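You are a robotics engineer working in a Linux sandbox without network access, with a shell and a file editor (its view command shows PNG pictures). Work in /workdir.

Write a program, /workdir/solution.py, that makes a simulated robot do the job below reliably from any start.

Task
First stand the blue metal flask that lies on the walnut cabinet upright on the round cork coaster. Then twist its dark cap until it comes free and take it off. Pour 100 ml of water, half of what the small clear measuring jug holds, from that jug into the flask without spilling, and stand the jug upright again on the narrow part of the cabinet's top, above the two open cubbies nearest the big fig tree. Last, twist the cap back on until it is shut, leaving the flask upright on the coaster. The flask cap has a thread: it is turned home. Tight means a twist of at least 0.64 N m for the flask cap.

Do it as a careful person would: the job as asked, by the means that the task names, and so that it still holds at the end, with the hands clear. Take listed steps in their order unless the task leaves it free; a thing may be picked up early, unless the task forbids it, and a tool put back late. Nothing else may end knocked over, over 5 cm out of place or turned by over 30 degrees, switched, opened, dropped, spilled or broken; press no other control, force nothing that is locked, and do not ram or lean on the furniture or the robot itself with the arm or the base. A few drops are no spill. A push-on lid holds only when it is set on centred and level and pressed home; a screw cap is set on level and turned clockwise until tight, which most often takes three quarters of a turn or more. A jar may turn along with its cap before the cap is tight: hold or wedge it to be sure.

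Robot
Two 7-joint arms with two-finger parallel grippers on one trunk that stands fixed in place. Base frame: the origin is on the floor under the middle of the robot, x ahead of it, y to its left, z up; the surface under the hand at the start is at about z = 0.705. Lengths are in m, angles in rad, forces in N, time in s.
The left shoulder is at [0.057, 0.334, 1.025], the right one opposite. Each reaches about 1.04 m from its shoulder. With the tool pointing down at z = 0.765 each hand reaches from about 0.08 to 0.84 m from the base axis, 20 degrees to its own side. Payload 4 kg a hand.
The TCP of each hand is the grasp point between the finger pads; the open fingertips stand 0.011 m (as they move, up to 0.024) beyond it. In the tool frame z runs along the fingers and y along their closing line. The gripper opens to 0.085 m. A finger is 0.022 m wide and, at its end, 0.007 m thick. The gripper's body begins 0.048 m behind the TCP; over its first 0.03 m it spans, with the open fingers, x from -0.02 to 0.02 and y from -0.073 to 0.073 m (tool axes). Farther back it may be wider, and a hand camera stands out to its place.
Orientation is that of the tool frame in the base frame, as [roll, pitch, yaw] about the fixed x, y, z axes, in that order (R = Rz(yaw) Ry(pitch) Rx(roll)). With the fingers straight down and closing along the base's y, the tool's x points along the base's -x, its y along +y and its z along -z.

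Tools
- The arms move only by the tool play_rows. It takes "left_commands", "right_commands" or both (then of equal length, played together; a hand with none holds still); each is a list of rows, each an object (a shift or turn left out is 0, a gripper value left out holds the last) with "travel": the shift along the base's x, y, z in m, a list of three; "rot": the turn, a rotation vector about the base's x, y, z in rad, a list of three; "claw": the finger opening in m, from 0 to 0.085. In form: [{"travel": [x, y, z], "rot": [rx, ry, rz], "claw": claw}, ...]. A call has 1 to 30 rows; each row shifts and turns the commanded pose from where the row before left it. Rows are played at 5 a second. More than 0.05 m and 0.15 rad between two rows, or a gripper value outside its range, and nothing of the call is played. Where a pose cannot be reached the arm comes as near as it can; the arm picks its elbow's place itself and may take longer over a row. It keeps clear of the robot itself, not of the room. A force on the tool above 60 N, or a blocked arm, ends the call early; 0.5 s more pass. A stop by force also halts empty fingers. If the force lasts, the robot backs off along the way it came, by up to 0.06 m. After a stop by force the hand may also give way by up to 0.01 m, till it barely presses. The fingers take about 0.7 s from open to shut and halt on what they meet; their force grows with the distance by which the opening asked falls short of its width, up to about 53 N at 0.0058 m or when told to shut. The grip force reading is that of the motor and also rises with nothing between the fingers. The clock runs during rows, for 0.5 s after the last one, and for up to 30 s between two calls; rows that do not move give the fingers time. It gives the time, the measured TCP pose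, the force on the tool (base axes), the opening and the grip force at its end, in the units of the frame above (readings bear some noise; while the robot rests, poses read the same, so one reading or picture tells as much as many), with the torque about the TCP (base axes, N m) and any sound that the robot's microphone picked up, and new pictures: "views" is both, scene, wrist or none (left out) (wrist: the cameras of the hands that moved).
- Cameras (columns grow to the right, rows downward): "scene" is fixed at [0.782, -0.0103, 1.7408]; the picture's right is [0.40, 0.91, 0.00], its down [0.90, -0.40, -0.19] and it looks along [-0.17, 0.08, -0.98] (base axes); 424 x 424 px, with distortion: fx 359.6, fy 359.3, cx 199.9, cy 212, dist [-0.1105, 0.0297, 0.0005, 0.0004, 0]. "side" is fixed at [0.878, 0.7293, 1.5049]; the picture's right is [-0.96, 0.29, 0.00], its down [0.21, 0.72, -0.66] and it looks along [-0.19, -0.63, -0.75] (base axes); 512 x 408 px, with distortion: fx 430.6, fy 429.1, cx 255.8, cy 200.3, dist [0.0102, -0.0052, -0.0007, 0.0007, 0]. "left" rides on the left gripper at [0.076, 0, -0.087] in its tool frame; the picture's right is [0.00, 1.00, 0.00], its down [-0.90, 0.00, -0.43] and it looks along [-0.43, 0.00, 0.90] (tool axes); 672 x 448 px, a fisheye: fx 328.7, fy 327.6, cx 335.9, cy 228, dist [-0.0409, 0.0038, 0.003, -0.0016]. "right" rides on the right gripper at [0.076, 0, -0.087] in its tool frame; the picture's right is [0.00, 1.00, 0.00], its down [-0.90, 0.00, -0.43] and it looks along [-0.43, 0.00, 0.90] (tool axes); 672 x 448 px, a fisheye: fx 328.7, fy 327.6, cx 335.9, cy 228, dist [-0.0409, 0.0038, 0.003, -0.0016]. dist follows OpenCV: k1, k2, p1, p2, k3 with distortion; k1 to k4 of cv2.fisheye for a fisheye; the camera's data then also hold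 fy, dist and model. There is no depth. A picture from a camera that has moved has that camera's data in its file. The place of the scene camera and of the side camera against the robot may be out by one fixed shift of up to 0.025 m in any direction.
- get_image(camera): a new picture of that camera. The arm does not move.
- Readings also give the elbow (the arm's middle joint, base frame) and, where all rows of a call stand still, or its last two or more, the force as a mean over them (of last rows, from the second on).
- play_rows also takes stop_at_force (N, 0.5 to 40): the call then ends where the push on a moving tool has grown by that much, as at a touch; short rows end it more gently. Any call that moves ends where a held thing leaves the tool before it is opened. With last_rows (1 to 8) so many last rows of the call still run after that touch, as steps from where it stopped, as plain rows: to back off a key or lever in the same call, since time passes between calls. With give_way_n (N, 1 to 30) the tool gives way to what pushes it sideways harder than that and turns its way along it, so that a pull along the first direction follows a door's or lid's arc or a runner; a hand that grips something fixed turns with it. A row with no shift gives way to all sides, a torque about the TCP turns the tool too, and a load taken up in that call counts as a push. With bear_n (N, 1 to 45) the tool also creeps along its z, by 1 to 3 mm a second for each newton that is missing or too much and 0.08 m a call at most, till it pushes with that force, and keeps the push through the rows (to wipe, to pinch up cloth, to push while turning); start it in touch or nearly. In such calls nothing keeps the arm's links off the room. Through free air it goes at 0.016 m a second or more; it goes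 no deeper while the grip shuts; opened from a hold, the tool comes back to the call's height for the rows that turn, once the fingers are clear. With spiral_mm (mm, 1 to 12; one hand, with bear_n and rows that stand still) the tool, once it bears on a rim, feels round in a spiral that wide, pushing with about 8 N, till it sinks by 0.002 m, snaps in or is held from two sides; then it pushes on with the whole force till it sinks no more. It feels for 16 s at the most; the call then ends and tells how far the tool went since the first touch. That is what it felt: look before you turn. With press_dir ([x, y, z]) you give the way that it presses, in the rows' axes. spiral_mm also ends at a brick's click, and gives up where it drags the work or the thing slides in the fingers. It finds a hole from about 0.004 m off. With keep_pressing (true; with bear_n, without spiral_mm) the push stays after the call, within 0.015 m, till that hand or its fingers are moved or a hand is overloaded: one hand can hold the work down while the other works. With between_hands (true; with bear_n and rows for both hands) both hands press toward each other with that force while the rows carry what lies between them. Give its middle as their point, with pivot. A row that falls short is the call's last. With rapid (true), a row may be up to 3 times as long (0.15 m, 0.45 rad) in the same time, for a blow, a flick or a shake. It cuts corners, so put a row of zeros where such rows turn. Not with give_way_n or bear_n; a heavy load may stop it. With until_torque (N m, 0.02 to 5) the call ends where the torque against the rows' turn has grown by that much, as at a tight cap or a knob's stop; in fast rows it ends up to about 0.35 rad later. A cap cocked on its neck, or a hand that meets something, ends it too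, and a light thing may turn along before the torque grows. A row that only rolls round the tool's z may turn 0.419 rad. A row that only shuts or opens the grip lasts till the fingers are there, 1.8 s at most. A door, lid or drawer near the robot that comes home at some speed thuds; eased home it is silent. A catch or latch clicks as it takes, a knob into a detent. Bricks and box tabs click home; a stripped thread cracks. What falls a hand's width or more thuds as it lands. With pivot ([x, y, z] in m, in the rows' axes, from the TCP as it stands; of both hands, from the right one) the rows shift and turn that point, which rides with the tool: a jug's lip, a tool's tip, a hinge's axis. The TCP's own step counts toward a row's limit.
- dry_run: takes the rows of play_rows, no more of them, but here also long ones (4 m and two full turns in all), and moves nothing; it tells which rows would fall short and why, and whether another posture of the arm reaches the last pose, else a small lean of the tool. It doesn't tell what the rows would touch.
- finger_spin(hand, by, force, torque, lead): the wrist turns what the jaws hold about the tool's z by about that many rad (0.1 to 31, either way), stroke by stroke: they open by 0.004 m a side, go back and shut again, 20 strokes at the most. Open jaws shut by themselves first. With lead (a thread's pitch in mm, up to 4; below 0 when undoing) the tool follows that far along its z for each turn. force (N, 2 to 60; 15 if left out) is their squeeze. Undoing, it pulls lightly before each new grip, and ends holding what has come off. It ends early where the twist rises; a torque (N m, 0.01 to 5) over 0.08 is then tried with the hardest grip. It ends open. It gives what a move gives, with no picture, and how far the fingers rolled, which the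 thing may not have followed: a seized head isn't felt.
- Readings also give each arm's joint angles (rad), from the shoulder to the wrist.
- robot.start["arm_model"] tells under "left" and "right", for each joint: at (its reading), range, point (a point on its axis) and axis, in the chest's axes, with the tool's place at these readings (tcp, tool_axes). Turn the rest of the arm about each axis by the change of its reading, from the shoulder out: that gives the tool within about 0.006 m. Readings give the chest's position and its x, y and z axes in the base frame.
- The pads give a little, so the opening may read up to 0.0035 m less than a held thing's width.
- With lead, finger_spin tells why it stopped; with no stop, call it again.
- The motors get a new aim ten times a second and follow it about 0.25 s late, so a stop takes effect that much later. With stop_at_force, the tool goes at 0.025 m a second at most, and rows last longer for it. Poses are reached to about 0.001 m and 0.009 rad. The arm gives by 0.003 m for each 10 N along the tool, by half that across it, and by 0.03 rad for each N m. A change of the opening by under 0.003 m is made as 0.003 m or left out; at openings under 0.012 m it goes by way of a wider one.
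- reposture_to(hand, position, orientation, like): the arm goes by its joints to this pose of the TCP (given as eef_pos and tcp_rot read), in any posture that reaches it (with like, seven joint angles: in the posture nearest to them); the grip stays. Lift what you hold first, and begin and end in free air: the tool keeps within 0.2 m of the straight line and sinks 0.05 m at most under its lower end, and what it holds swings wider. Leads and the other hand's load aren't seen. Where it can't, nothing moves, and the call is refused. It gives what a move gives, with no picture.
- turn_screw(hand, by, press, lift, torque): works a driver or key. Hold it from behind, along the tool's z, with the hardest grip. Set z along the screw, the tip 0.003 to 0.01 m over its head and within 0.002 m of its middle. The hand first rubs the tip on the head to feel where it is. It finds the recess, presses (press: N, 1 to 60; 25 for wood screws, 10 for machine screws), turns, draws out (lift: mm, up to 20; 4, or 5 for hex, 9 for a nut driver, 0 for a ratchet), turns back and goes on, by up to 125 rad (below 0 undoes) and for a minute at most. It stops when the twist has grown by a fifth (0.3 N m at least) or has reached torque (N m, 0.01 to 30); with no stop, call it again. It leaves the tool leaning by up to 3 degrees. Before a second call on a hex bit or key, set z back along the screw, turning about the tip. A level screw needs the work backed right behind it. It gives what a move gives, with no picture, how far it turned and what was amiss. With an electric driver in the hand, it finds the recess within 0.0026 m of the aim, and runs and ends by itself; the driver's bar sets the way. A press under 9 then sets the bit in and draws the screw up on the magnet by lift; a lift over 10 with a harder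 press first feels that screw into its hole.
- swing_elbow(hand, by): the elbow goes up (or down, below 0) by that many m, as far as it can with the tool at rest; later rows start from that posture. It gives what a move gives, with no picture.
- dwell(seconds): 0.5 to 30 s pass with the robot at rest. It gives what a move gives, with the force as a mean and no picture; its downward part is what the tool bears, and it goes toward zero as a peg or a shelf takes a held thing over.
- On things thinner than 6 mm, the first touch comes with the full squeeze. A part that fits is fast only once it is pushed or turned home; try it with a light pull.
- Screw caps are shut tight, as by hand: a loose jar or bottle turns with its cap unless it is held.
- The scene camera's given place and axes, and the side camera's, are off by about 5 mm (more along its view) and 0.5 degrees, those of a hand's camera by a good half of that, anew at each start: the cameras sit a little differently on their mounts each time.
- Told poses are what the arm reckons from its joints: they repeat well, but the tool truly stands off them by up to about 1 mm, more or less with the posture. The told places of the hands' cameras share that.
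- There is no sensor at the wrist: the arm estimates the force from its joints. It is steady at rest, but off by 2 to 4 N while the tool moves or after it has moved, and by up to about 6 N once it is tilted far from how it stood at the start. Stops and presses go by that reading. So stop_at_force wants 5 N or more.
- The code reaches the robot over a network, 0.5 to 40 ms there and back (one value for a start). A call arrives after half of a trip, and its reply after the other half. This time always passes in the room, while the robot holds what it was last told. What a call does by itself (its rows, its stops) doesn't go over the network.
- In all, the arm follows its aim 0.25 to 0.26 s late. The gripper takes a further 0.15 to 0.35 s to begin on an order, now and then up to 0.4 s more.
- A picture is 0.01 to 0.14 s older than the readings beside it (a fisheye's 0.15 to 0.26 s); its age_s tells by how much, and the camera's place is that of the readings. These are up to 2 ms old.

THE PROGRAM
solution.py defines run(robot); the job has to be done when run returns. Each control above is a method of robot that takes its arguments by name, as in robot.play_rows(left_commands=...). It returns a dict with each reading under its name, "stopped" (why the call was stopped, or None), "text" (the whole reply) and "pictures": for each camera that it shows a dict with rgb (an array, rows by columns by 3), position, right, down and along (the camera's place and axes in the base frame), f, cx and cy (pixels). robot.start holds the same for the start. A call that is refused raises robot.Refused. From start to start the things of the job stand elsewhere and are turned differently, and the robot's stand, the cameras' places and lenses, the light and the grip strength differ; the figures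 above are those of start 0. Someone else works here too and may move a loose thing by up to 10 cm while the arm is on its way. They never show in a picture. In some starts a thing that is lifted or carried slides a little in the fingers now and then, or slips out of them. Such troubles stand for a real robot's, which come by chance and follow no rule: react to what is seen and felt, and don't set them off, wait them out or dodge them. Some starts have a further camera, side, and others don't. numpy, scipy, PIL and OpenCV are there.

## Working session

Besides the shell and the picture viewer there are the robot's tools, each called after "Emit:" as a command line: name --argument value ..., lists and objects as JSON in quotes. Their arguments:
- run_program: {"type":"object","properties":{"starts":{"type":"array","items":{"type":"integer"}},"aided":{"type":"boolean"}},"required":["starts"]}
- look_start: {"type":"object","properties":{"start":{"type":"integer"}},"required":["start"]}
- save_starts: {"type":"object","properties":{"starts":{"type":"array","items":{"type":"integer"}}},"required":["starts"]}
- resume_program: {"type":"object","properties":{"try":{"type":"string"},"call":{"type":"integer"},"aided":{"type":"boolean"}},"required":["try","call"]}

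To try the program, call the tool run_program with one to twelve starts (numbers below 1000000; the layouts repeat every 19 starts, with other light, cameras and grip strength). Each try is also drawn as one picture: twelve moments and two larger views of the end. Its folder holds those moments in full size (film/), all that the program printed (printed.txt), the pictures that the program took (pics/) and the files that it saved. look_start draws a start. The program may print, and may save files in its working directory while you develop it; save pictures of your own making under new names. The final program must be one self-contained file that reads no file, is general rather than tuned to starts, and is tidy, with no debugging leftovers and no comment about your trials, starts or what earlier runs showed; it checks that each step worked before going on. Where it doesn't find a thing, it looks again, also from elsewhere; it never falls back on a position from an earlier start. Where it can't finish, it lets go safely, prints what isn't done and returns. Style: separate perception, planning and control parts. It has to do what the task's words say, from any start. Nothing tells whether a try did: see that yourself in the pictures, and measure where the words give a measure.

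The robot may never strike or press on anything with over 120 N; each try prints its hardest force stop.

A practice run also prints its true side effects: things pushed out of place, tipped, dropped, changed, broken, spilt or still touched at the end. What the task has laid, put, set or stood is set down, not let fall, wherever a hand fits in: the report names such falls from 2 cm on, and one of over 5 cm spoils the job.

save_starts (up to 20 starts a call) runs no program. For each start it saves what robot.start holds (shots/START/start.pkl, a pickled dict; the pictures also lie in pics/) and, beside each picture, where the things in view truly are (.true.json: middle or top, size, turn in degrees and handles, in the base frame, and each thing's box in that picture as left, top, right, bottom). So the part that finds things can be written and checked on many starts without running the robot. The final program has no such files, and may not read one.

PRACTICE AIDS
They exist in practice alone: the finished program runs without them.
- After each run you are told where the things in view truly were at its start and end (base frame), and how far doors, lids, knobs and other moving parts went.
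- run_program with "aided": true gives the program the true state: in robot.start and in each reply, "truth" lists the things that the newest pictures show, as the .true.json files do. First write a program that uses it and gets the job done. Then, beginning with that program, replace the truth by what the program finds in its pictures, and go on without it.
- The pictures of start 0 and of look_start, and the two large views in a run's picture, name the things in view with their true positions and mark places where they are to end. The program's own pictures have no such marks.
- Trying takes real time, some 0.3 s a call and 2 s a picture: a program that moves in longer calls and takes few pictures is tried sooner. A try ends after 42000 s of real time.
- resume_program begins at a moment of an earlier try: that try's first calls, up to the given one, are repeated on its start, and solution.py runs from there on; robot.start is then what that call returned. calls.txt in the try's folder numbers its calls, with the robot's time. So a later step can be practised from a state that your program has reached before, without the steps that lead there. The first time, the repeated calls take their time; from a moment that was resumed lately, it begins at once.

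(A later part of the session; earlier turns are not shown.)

```bash
cd /workdir; ls; wc -l src/*; cat build.sh
```

```text
__pycache__
build.sh
crop.py
dev
lst.py
mont.py
pics
runs
shots
solution.py
src
src_bak10
src_bak11
src_bak12
src_bak13
src_bak6
src_bak7
src_bak8
src_bak9
start0
tile.py
v
    13 src/00_head.py
   258 src/10_geometry.py
   166 src/20_views.py
   201 src/22_shapes.py
   271 src/25_eyes.py
   289 src/30_plan.py
   356 src/35_moves.py
   178 src/40_control.py
   227 src/45_crew.py
   481 src/50_job.py
  2440 total
#!/bin/bash
# build.sh [dev files..] : solution.py = src parts (+ dev parts)
cd /workdir; python3 - "$@" <<'P'
import sys,glob
parts=sorted(glob.glob('src/[0-9]*.py'))+sys.argv[1:]
open('solution.py','w').write('\n\n\n'.join(open(p).read().strip('\n') for p in parts).replace('Rotation\n\n\n#','Rotation\n\n#')+'\n')
P
python3 -m py_compile solution.py && wc -l solution.py
```

```bash
cd /workdir; cat src/00_head.py src/10_geometry.py src/20_views.py
```

```text
"""Stand the flask on the coaster, open it, pour 100 ml from the jug into it, put the jug away, shut the flask.

Parts: measures and geometry, perception, planning, control, and the job itself.
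"""
import contextlib
import copy
import itertools

import cv2
import numpy as np
from scipy import ndimage
from scipy.spatial.transform import Rotation

# ----------------------------------------------------------------------------------------------
# Measures of the things (m) and geometry
# ----------------------------------------------------------------------------------------------

HANDS = ("left", "right")
UP = np.array([0.0, 0.0, 1.0])
TOP_Z = 0.705
FULL_OPEN = 0.085

COASTER_R, COASTER_H = 0.050, 0.006
FLASK_R, FLASK_H = 0.033, 0.2215
SHOULDER_H, MOUTH_H, NECK_R, BORE_R = 0.1795, 0.2022, 0.0272, 0.0233
CAP_H, CAP_BORE_R = 0.041, 0.0285
LENGTHS = {"flask": FLASK_H, "cap": CAP_H, "jug": 0.0, "coaster": 0.0}

# Jug frame: origin in the middle of its foot, x toward the spout, z up.
JUG_H, JUG_FLOOR, JUG_FOOT_R, JUG_RIM_R = 0.145, 0.0038, 0.0497, 0.0583
JUG_FLARE = (JUG_RIM_R - JUG_FOOT_R) / JUG_H
JUG_LIP = np.array([0.072, 0.0, JUG_H])
SPILL_X, HANDLE_X, HANDLE_SLANT = 0.061, -0.095, 0.036

rad = np.radians
POUR_READY, POUR_STEEPEST = rad(55), rad(82)

# The hand's camera in the tool frame.
CAMERA_AT, CAMERA_DIP = np.array([0.0763, 0.0, -0.0866]), rad(25.5)
CAMERA_ALONG = np.array([-np.sin(CAMERA_DIP), 0.0, np.cos(CAMERA_DIP)])
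CAMERA_MOUNT = np.vstack([np.column_stack([(0, 1, 0), np.cross(CAMERA_ALONG, (0, 1, 0)), CAMERA_ALONG, CAMERA_AT]),
                          (0, 0, 0, 1)])


def other(hand):
    return HANDS[1 - HANDS.index(hand)]


def unit(v):
    return np.asarray(v, float) / np.linalg.norm(v, axis=-1, keepdims=True)


def level(yaw):
    """Horizontal unit vector with this bearing."""
    return np.array([np.cos(yaw), np.sin(yaw), 0.0])


def bearing(v):
    return float(np.arctan2(v[1], v[0]))


def wrap(angle):
    return (angle + np.pi) % (2 * np.pi) - np.pi


def turn(x=0.0, y=0.0, z=0.0):
    return Rotation.from_rotvec([x, y, z]).as_matrix()


def pose(p=(0.0, 0.0, 0.0), R=np.eye(3)):
    T = np.eye(4)
    T[:3, :3], T[:3, 3] = R, p
    return T


def inverse(T):
    return pose(-T[:3, :3].T @ T[:3, 3], T[:3, :3].T)


def apply(T, points):
    """Points (n, 3) or one point under one pose or a stack of poses."""
    points = np.asarray(points, float)
    moved = points @ np.swapaxes(T[..., :3, :3], -1, -2)
    return moved + (T[..., :3, 3] if points.ndim == 1 else T[..., None, :3, 3])


def shifted(T, shift):
    return pose(T[:3, 3] + shift, T[:3, :3])


def backed(T, distance):
    """A tool pose drawn back along its fingers."""
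    return shifted(T, -distance * T[:3, 2])


def facing(yaw, pitch, roll=0.0):
    """Tool axes with the fingers at this bearing and dip; without roll the camera is on top."""
    return turn(z=yaw) @ turn(y=pitch) @ np.array([[0.0, 0, 1], [0, -1, 0], [1, 0, 0]]) @ turn(z=roll)


def rotation_between(A, B):
    return Rotation.from_matrix(B[:3, :3] @ A[:3, :3].T).as_rotvec()


def gap(A, B):
    """Distance and angle between two poses."""
    return np.linalg.norm(B[:3, 3] - A[:3, 3]), np.linalg.norm(rotation_between(A, B))


def differs(A, B, distance, angle):
    return max(np.divide(gap(A, B), (distance, angle))) > 1


def between(A, B, parts):
    parts = np.asarray(parts, float)[:, None]
    out = np.tile(np.eye(4), (len(parts), 1, 1))
    out[:, :3, :3] = Rotation.from_rotvec(parts * rotation_between(A, B)).as_matrix() @ A[:3, :3]
    out[:, :3, 3] = A[:3, 3] + parts * (B[:3, 3] - A[:3, 3])
    return out


def densify(keys, step, swing):
    """Poses through the keys, the first included, no further apart than step and swing."""
    out = [keys[0][None]]
    for A, B in zip(keys, keys[1:]):
        distance, angle = gap(A, B)
        n = max(1, int(np.ceil(max(distance / step, angle / swing))))
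        out.append(between(A, B, np.arange(1, n + 1) / n))
    return np.concatenate(out)


def sweep(A, B, long_way=False):
    """Keys from A to B on which the fingers swing the short way while the tool rolls about them."""
    axis = np.cross(A[:3, 2], B[:3, 2])
    swing = axis / max(np.linalg.norm(axis), 1e-9) * np.arctan2(np.linalg.norm(axis), A[:3, 2] @ B[:3, 2])
    roll = bearing((turn(*swing) @ A[:3, :3]).T @ B[:3, 0])
    roll -= long_way * np.copysign(2 * np.pi, roll)
    return [pose(A[:3, 3] + f * (B[:3, 3] - A[:3, 3]), turn(*f * swing) @ A[:3, :3] @ turn(z=f * roll))
            for f in np.linspace(0, 1, 7)]


def standing(foot, yaw=0.0):
    return pose(foot, turn(z=yaw))


def at_height(T, z):
    return shifted(T, (z - T[2, 3]) * UP)


def lean(T):
    return float(np.arccos(np.clip(T[2, 2], -1, 1)))


def stands(T):
    return lean(T) < rad(45)


def lies(T):
    return rad(45) <= lean(T) < rad(135)


def middle_of(thing, place):
    return apply(place, LENGTHS[thing] / 2 * UP)


def turned_over(cap):
    return cap @ pose(CAP_H * UP, turn(x=np.pi))


def ring(radius, z, angles):
    angles = np.asarray(angles, float)
    return np.stack([radius * np.cos(angles), radius * np.sin(angles), z + 0 * angles], -1)


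def around(n):
    return np.arange(n) * 2 * np.pi / n


def fractions(n):
    return (np.arange(n) + 0.5) / n


def span(a, b):
    """Distance between two points as seen from above."""
    return np.linalg.norm((a - b)[..., :2], axis=-1)


def off_corner(a, b):
    """Distance from a square corner, given those from its two faces."""
    return np.where((a > 0) & (b > 0), np.hypot(a, b), np.maximum(a, b))


def jug_radius(z):
    return JUG_FOOT_R + JUG_FLARE * z


def inner_radius(z):
    return jug_radius(z) - 0.0019


def volume_to(height):
    """Water (ml) in the upright jug when it stands this high."""
    low, high = inner_radius(JUG_FLOOR), inner_radius(height)
    return 1e6 * np.pi * (height - JUG_FLOOR) * (low ** 2 + low * high + high ** 2) / 3


def volume_kept(tilt):
    """The most water (ml) that the jug keeps at this tilt: what lies below the level of its spout."""
    z = JUG_FLOOR + (JUG_H - JUG_FLOOR) * fractions(200)
    shore = np.clip((SPILL_X - (JUG_H - z) / np.tan(tilt)) / inner_radius(z), -1, 1)
    sections = inner_radius(z) ** 2 * (np.arccos(shore) - shore * np.sqrt(1 - shore ** 2))
    return 1e6 * sections.mean() * (JUG_H - JUG_FLOOR)


def height_of(volume):
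    heights = np.linspace(JUG_FLOOR, JUG_H, 50)
    return float(np.interp(volume, volume_to(heights), heights))


def tilt_keeping(volume):
    tilts = np.linspace(POUR_STEEPEST, POUR_READY, 50)
    return float(np.interp(volume, [volume_kept(tilt) for tilt in tilts], tilts))


class Cabinet:
    """The L-shaped top: origin in the middle of its narrow part, back toward the wall, left along the wall."""

    HALF_DEPTH, HALF_LENGTH, WING_DEPTH, WING_USED = 0.188, 0.331, 0.79, 0.52

    def __init__(self, frame):
        self.frame, self.origin, self.back, self.left = frame, frame[:3, 3], frame[:3, 0], frame[:3, 1]
        plant, cloth = self.point(-0.03, -0.88), self.point(0.01, -0.60)
        # Posts to keep off: the corner with the plant, the cloth before it, and the robot's own mast.
        self.clutter = np.array([(*plant[:2], 0.23, TOP_Z + 0.5), (*cloth[:2], 0.11, TOP_Z + 0.055),
                                 (-0.03, 0.0, 0.07, 2.0)])

    def point(self, back, left):
        return self.origin + np.multiply.outer(back, self.back) + np.multiply.outer(left, self.left)

    def margin(self, points, narrow_only=False):
        """How far points lie inside the outline of the top's part that is in use."""
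        u, v = (points - self.origin) @ self.back, (points - self.origin) @ self.left
        end = self.HALF_LENGTH + (0 if narrow_only else self.WING_USED)
        strip = np.minimum(self.HALF_DEPTH - np.abs(u), np.minimum(self.HALF_LENGTH - v, v + end))
        if narrow_only:
            return strip
        wing = np.min([self.HALF_DEPTH - u, u - self.HALF_DEPTH + self.WING_DEPTH, -self.HALF_LENGTH - v, v + end], 0)
        return np.maximum(strip, wing)

    def spots(self, margin, narrow_only=False, step=0.05):
        grid = self.point(*np.meshgrid(np.arange(-0.6, 0.2, step), np.arange(-0.85, 0.35, step))).reshape(-1, 3)
        return grid[self.margin(grid, narrow_only) >= margin]


class World:
    """Where the things are. A thing that is in a hand, or left out of a plan, is None."""

    def __init__(self, cabinet):
        self.cabinet = cabinet
        self.coaster = self.flask = self.cap = self.jug = None
        self.capped = True

    @property
    def seat(self):
        """The middle of the coaster's upper face."""
        return self.coaster[:3, 3]

    def but(self, **changes):
        changed = copy.copy(self)
        changed.__dict__.update(changes)
        return changed
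# ----------------------------------------------------------------------------------------------
# Perception: pictures, and fitting the outline of a known shape to them
# ----------------------------------------------------------------------------------------------

class View:
    """A picture, the pose of its camera, and balls that may hide things from it."""

    def __init__(self, picture, place, blocks=np.zeros((0, 4)), shrink=1):
        self.place = place
        self.blocks = blocks[np.linalg.norm(blocks[:, :3] - place[:3, 3], axis=1) > blocks[:, 3] + 0.01]
        self.focal, self.centre = np.array([[picture["f"], picture["fy"]], [picture["cx"], picture["cy"]]]) / shrink
        self.dist, self.fisheye = picture["dist"], picture["model"] == "fisheye"
        smooth = cv2.GaussianBlur(np.asarray(picture["rgb"], np.float32), (0, 0), 0.8 * shrink)
        self.rgb = smooth[::shrink, ::shrink].copy()

    def project(self, points):
        x, y, z = np.moveaxis((points - self.place[:3, 3]) @ self.place[:3, :3], -1, 0)
        k = self.dist
        if self.fisheye:
            r = np.hypot(x, y) + 1e-12
            angle = np.minimum(np.arctan2(r, z), 1.5)
            scale = angle * np.polyval([*k[::-1], 1], angle ** 2) / r
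            u, v = x * scale, y * scale
        else:
            a, b = np.clip([x, y] / np.maximum(z, 1e-6), -1.2, 1.2)
            r2 = a * a + b * b
            scale = np.polyval([k[4], k[1], k[0], 1], r2) + 2 * (k[2] * b + k[3] * a)
            u, v = a * scale + k[3] * r2, b * scale + k[2] * r2
        return np.stack([u, v], -1) * self.focal + self.centre

    def colours(self, pixels):
        flat = np.asarray(pixels, np.float32).reshape(-1, 2)
        rows = np.resize(flat, (len(flat) // 512 + 1, 512, 2))
        found = cv2.remap(self.rgb, rows, None, cv2.INTER_LINEAR, borderMode=cv2.BORDER_REPLICATE)
        return found.reshape(-1, 3)[:len(flat)].reshape(*pixels.shape[:-1], 3)

    def shows(self, points):
        """Whether points lie within the picture with nothing before them."""
        pixels = self.project(points)
        shown = ((pixels > 3) & (pixels < np.array(self.rgb.shape[1::-1]) - 4)).all(-1)
        if self.fisheye:
            shown &= np.linalg.norm(pixels - self.centre, axis=-1) < 1.02 * self.focal[0]
        rays, centres = points - self.place[:3, 3], self.blocks[:, :3] - self.place[:3, 3]
        along = unit(rays) @ centres.T
        before = (along > 0) & (along < np.linalg.norm(rays, axis=-1)[..., None])
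        return shown & ~(before & ((centres ** 2).sum(1) - along ** 2 < self.blocks[:, 3] ** 2)).any(-1)


class Edge:
    """Points of an edge with its direction and its outer side there, and the change of colour that marks it."""

    def __init__(self, cue, points, along, out, visible=True):
        self.cue, self.visible = cue, visible
        self.points, self.along, self.out = np.broadcast_arrays(points, along, out)

    def moved(self, T):
        turned = T[:3, :3].T
        return Edge(self.cue, apply(T, self.points), self.along @ turned, self.out @ turned, self.visible)


class Outline:
    """The edges of a shape as one view shows them, for a stack of poses."""

    def __init__(self, view, shape, poses):
        self.view, turned = view, np.swapaxes(poses[:, :3, :3], 1, 2)
        edges = list(shape((turned @ (view.place[:3, 3] - poses[:, :3, 3])[..., None])[..., 0]))
        counts = [edge.points.shape[-2] for edge in edges]
        self.cues = [(edge.cue, slice(end - n, end)) for edge, n, end in zip(edges, counts, np.cumsum(counts))]
        points, along, out = (np.concatenate([getattr(edge, name) @ turned for edge in edges], 1)
                              for name in ("points", "along", "out"))
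        points += poses[:, None, :3, 3]
        self.pixels = view.project(points)
        along, out = (view.project(points + 1e-3 * unit(d)) - self.pixels for d in (along, out))
        normals = unit(along[..., ::-1] * [1, -1] + 1e-9)
        self.normals = np.where((normals * out).sum(-1, keepdims=True) < 0, -normals, normals)
        visible = [np.broadcast_to(edge.visible, (len(poses), n)) for edge, n in zip(edges, counts)]
        self.shown = view.shows(points) & np.concatenate(visible, 1)

    def responses(self, offsets, width, poses=slice(None)):
        """How much the picture looks like each point's edge, at these offsets (px) across it."""
        pixels, normals = self.pixels[poses, :, None], self.normals[poses, :, None]
        inside, outside = (self.view.colours(pixels + normals * (offsets + d)[:, None]) for d in (-width, width))
        return np.concatenate([cue(inside[:, part], outside[:, part]) for cue, part in self.cues], 1)


class Fit:
    """Seeks the parameters under which a shape's edges lie on those of the pictures.

    model maps a stack of parameters to the shape and its poses; spreads tell how far each may be off.
    """

    WIDTH, STEP = 1.5, 0.5

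    def __init__(self, views, model, spreads, searches=(1.0, 0.3)):
        self.views, self.model, self.spreads = views, model, np.array(spreads, float)
        self.x, self.random = np.zeros(len(spreads)), np.random.default_rng(0)
        for scale in searches:
            self.search(scale)
        for _ in range(3):
            self.polish()
        self.values = self.x * self.spreads
        self.pose = model(self.values[None])[1][0]

    def measure(self, scale):
        """Offsets across the edges, the responses there, and how the parameters move each point across its edge."""
        shape, poses = self.model((self.x + np.vstack([0 * self.x, 0.02 * np.eye(len(self.x))])) * self.spreads)
        outlines = [Outline(view, shape, poses) for view in self.views]
        moves = [((o.pixels[1:] - o.pixels[0]) * o.normals[0]).sum(-1).T[o.shown[0]] for o in outlines]
        slopes = np.concatenate(moves) / 0.02
        reach = int(np.clip(2.5 * scale * np.linalg.norm(slopes, axis=1).max(initial=0), 3, 90))
        offsets = np.arange(-reach, reach + self.STEP, self.STEP)
        responses = [o.responses(offsets, self.WIDTH, slice(1))[0, o.shown[0]] for o in outlines]
        return offsets, np.concatenate(responses), slopes

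    def search(self, scale):
        """Tries many changes of the parameters on ever sharper responses, and keeps the best."""
        offsets, responses, slopes = self.measure(scale)
        seeds, rows = np.zeros((1, len(self.x))), np.arange(len(slopes))
        if not len(rows):
            return
        for spread in scale * np.array([1, 0.4, 0.16, 0.06]):
            blur = 0.25 * spread * np.median(np.linalg.norm(slopes, axis=1)) / self.STEP
            wide = ndimage.maximum_filter1d(np.tanh(responses), int(2 * blur) | 1, axis=1)
            wide = ndimage.gaussian_filter1d(wide, max(blur, 1.0), axis=1, mode="constant")
            changes = spread * self.random.normal(size=(1500, len(self.x)))
            tries = np.vstack([seeds, np.resize(seeds, changes.shape) + changes])
            columns = np.clip(np.rint((tries @ slopes.T - offsets[0]) / self.STEP).astype(int), 0, len(offsets) - 1)
            scores = wide[rows, columns].mean(1) - 0.004 * ((self.x + tries) ** 2).sum(1)
            seeds = tries[np.argsort(-scores)[:25]]
        self.x = self.x + seeds[0]

    def polish(self):
        """Least squares on the edges found close by; also rates the fit."""
        offsets, responses, slopes = self.measure(0.0)
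        step = np.zeros(len(self.x))
        for _ in range(4):
            near = responses * np.exp(-0.5 * ((offsets - (slopes @ step)[:, None]) / 2.0) ** 2)
            strength = near.max(1, initial=0)
            at_peak = np.abs(offsets - offsets[near.argmax(1), None]) < 1.6
            peak = np.maximum(responses - 0.6 * strength[:, None], 0) * at_peak
            found = peak @ offsets / (peak.sum(1) + 1e-9)
            support = np.tanh(strength) / (1 + ((found - slopes @ step) / 1.2) ** 4)
            weights = support ** 2 / 1.5 ** 2
            normal = slopes.T @ (weights[:, None] * slopes) + np.eye(len(step))
            step = np.linalg.solve(normal, slopes.T @ (weights * found) - self.x)
        self.x = self.x + step
        self.count, self.score, self.evidence = len(support), support.sum() / (len(support) + 10), (support - 0.3).sum()
        self.errors = np.sqrt(np.diag(np.linalg.inv(normal))) * self.spreads


def nudged(T, values, centre=None):
    """A stack of poses: T shifted and turned by each row of six values, along and about the axes of centre."""
    centre = T if centre is None else centre
    moves = np.tile(np.eye(4), (len(values), 1, 1))
    moves[:, :3, 3], moves[:, :3, :3] = values[:, :3], Rotation.from_rotvec(values[:, 3:6]).as_matrix()
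    return centre @ moves @ inverse(centre) @ T


def rise(inside, outside):
    """Step of each colour across an edge, against the brightness about it."""
    brightness = ndimage.uniform_filter1d((inside + outside).mean(-1, keepdims=True), 25, axis=-2) / 2
    return (inside - outside) / (brightness + 10)


def contrast(inside, outside):
    return np.linalg.norm(rise(inside, outside), axis=-1) / 0.4
```

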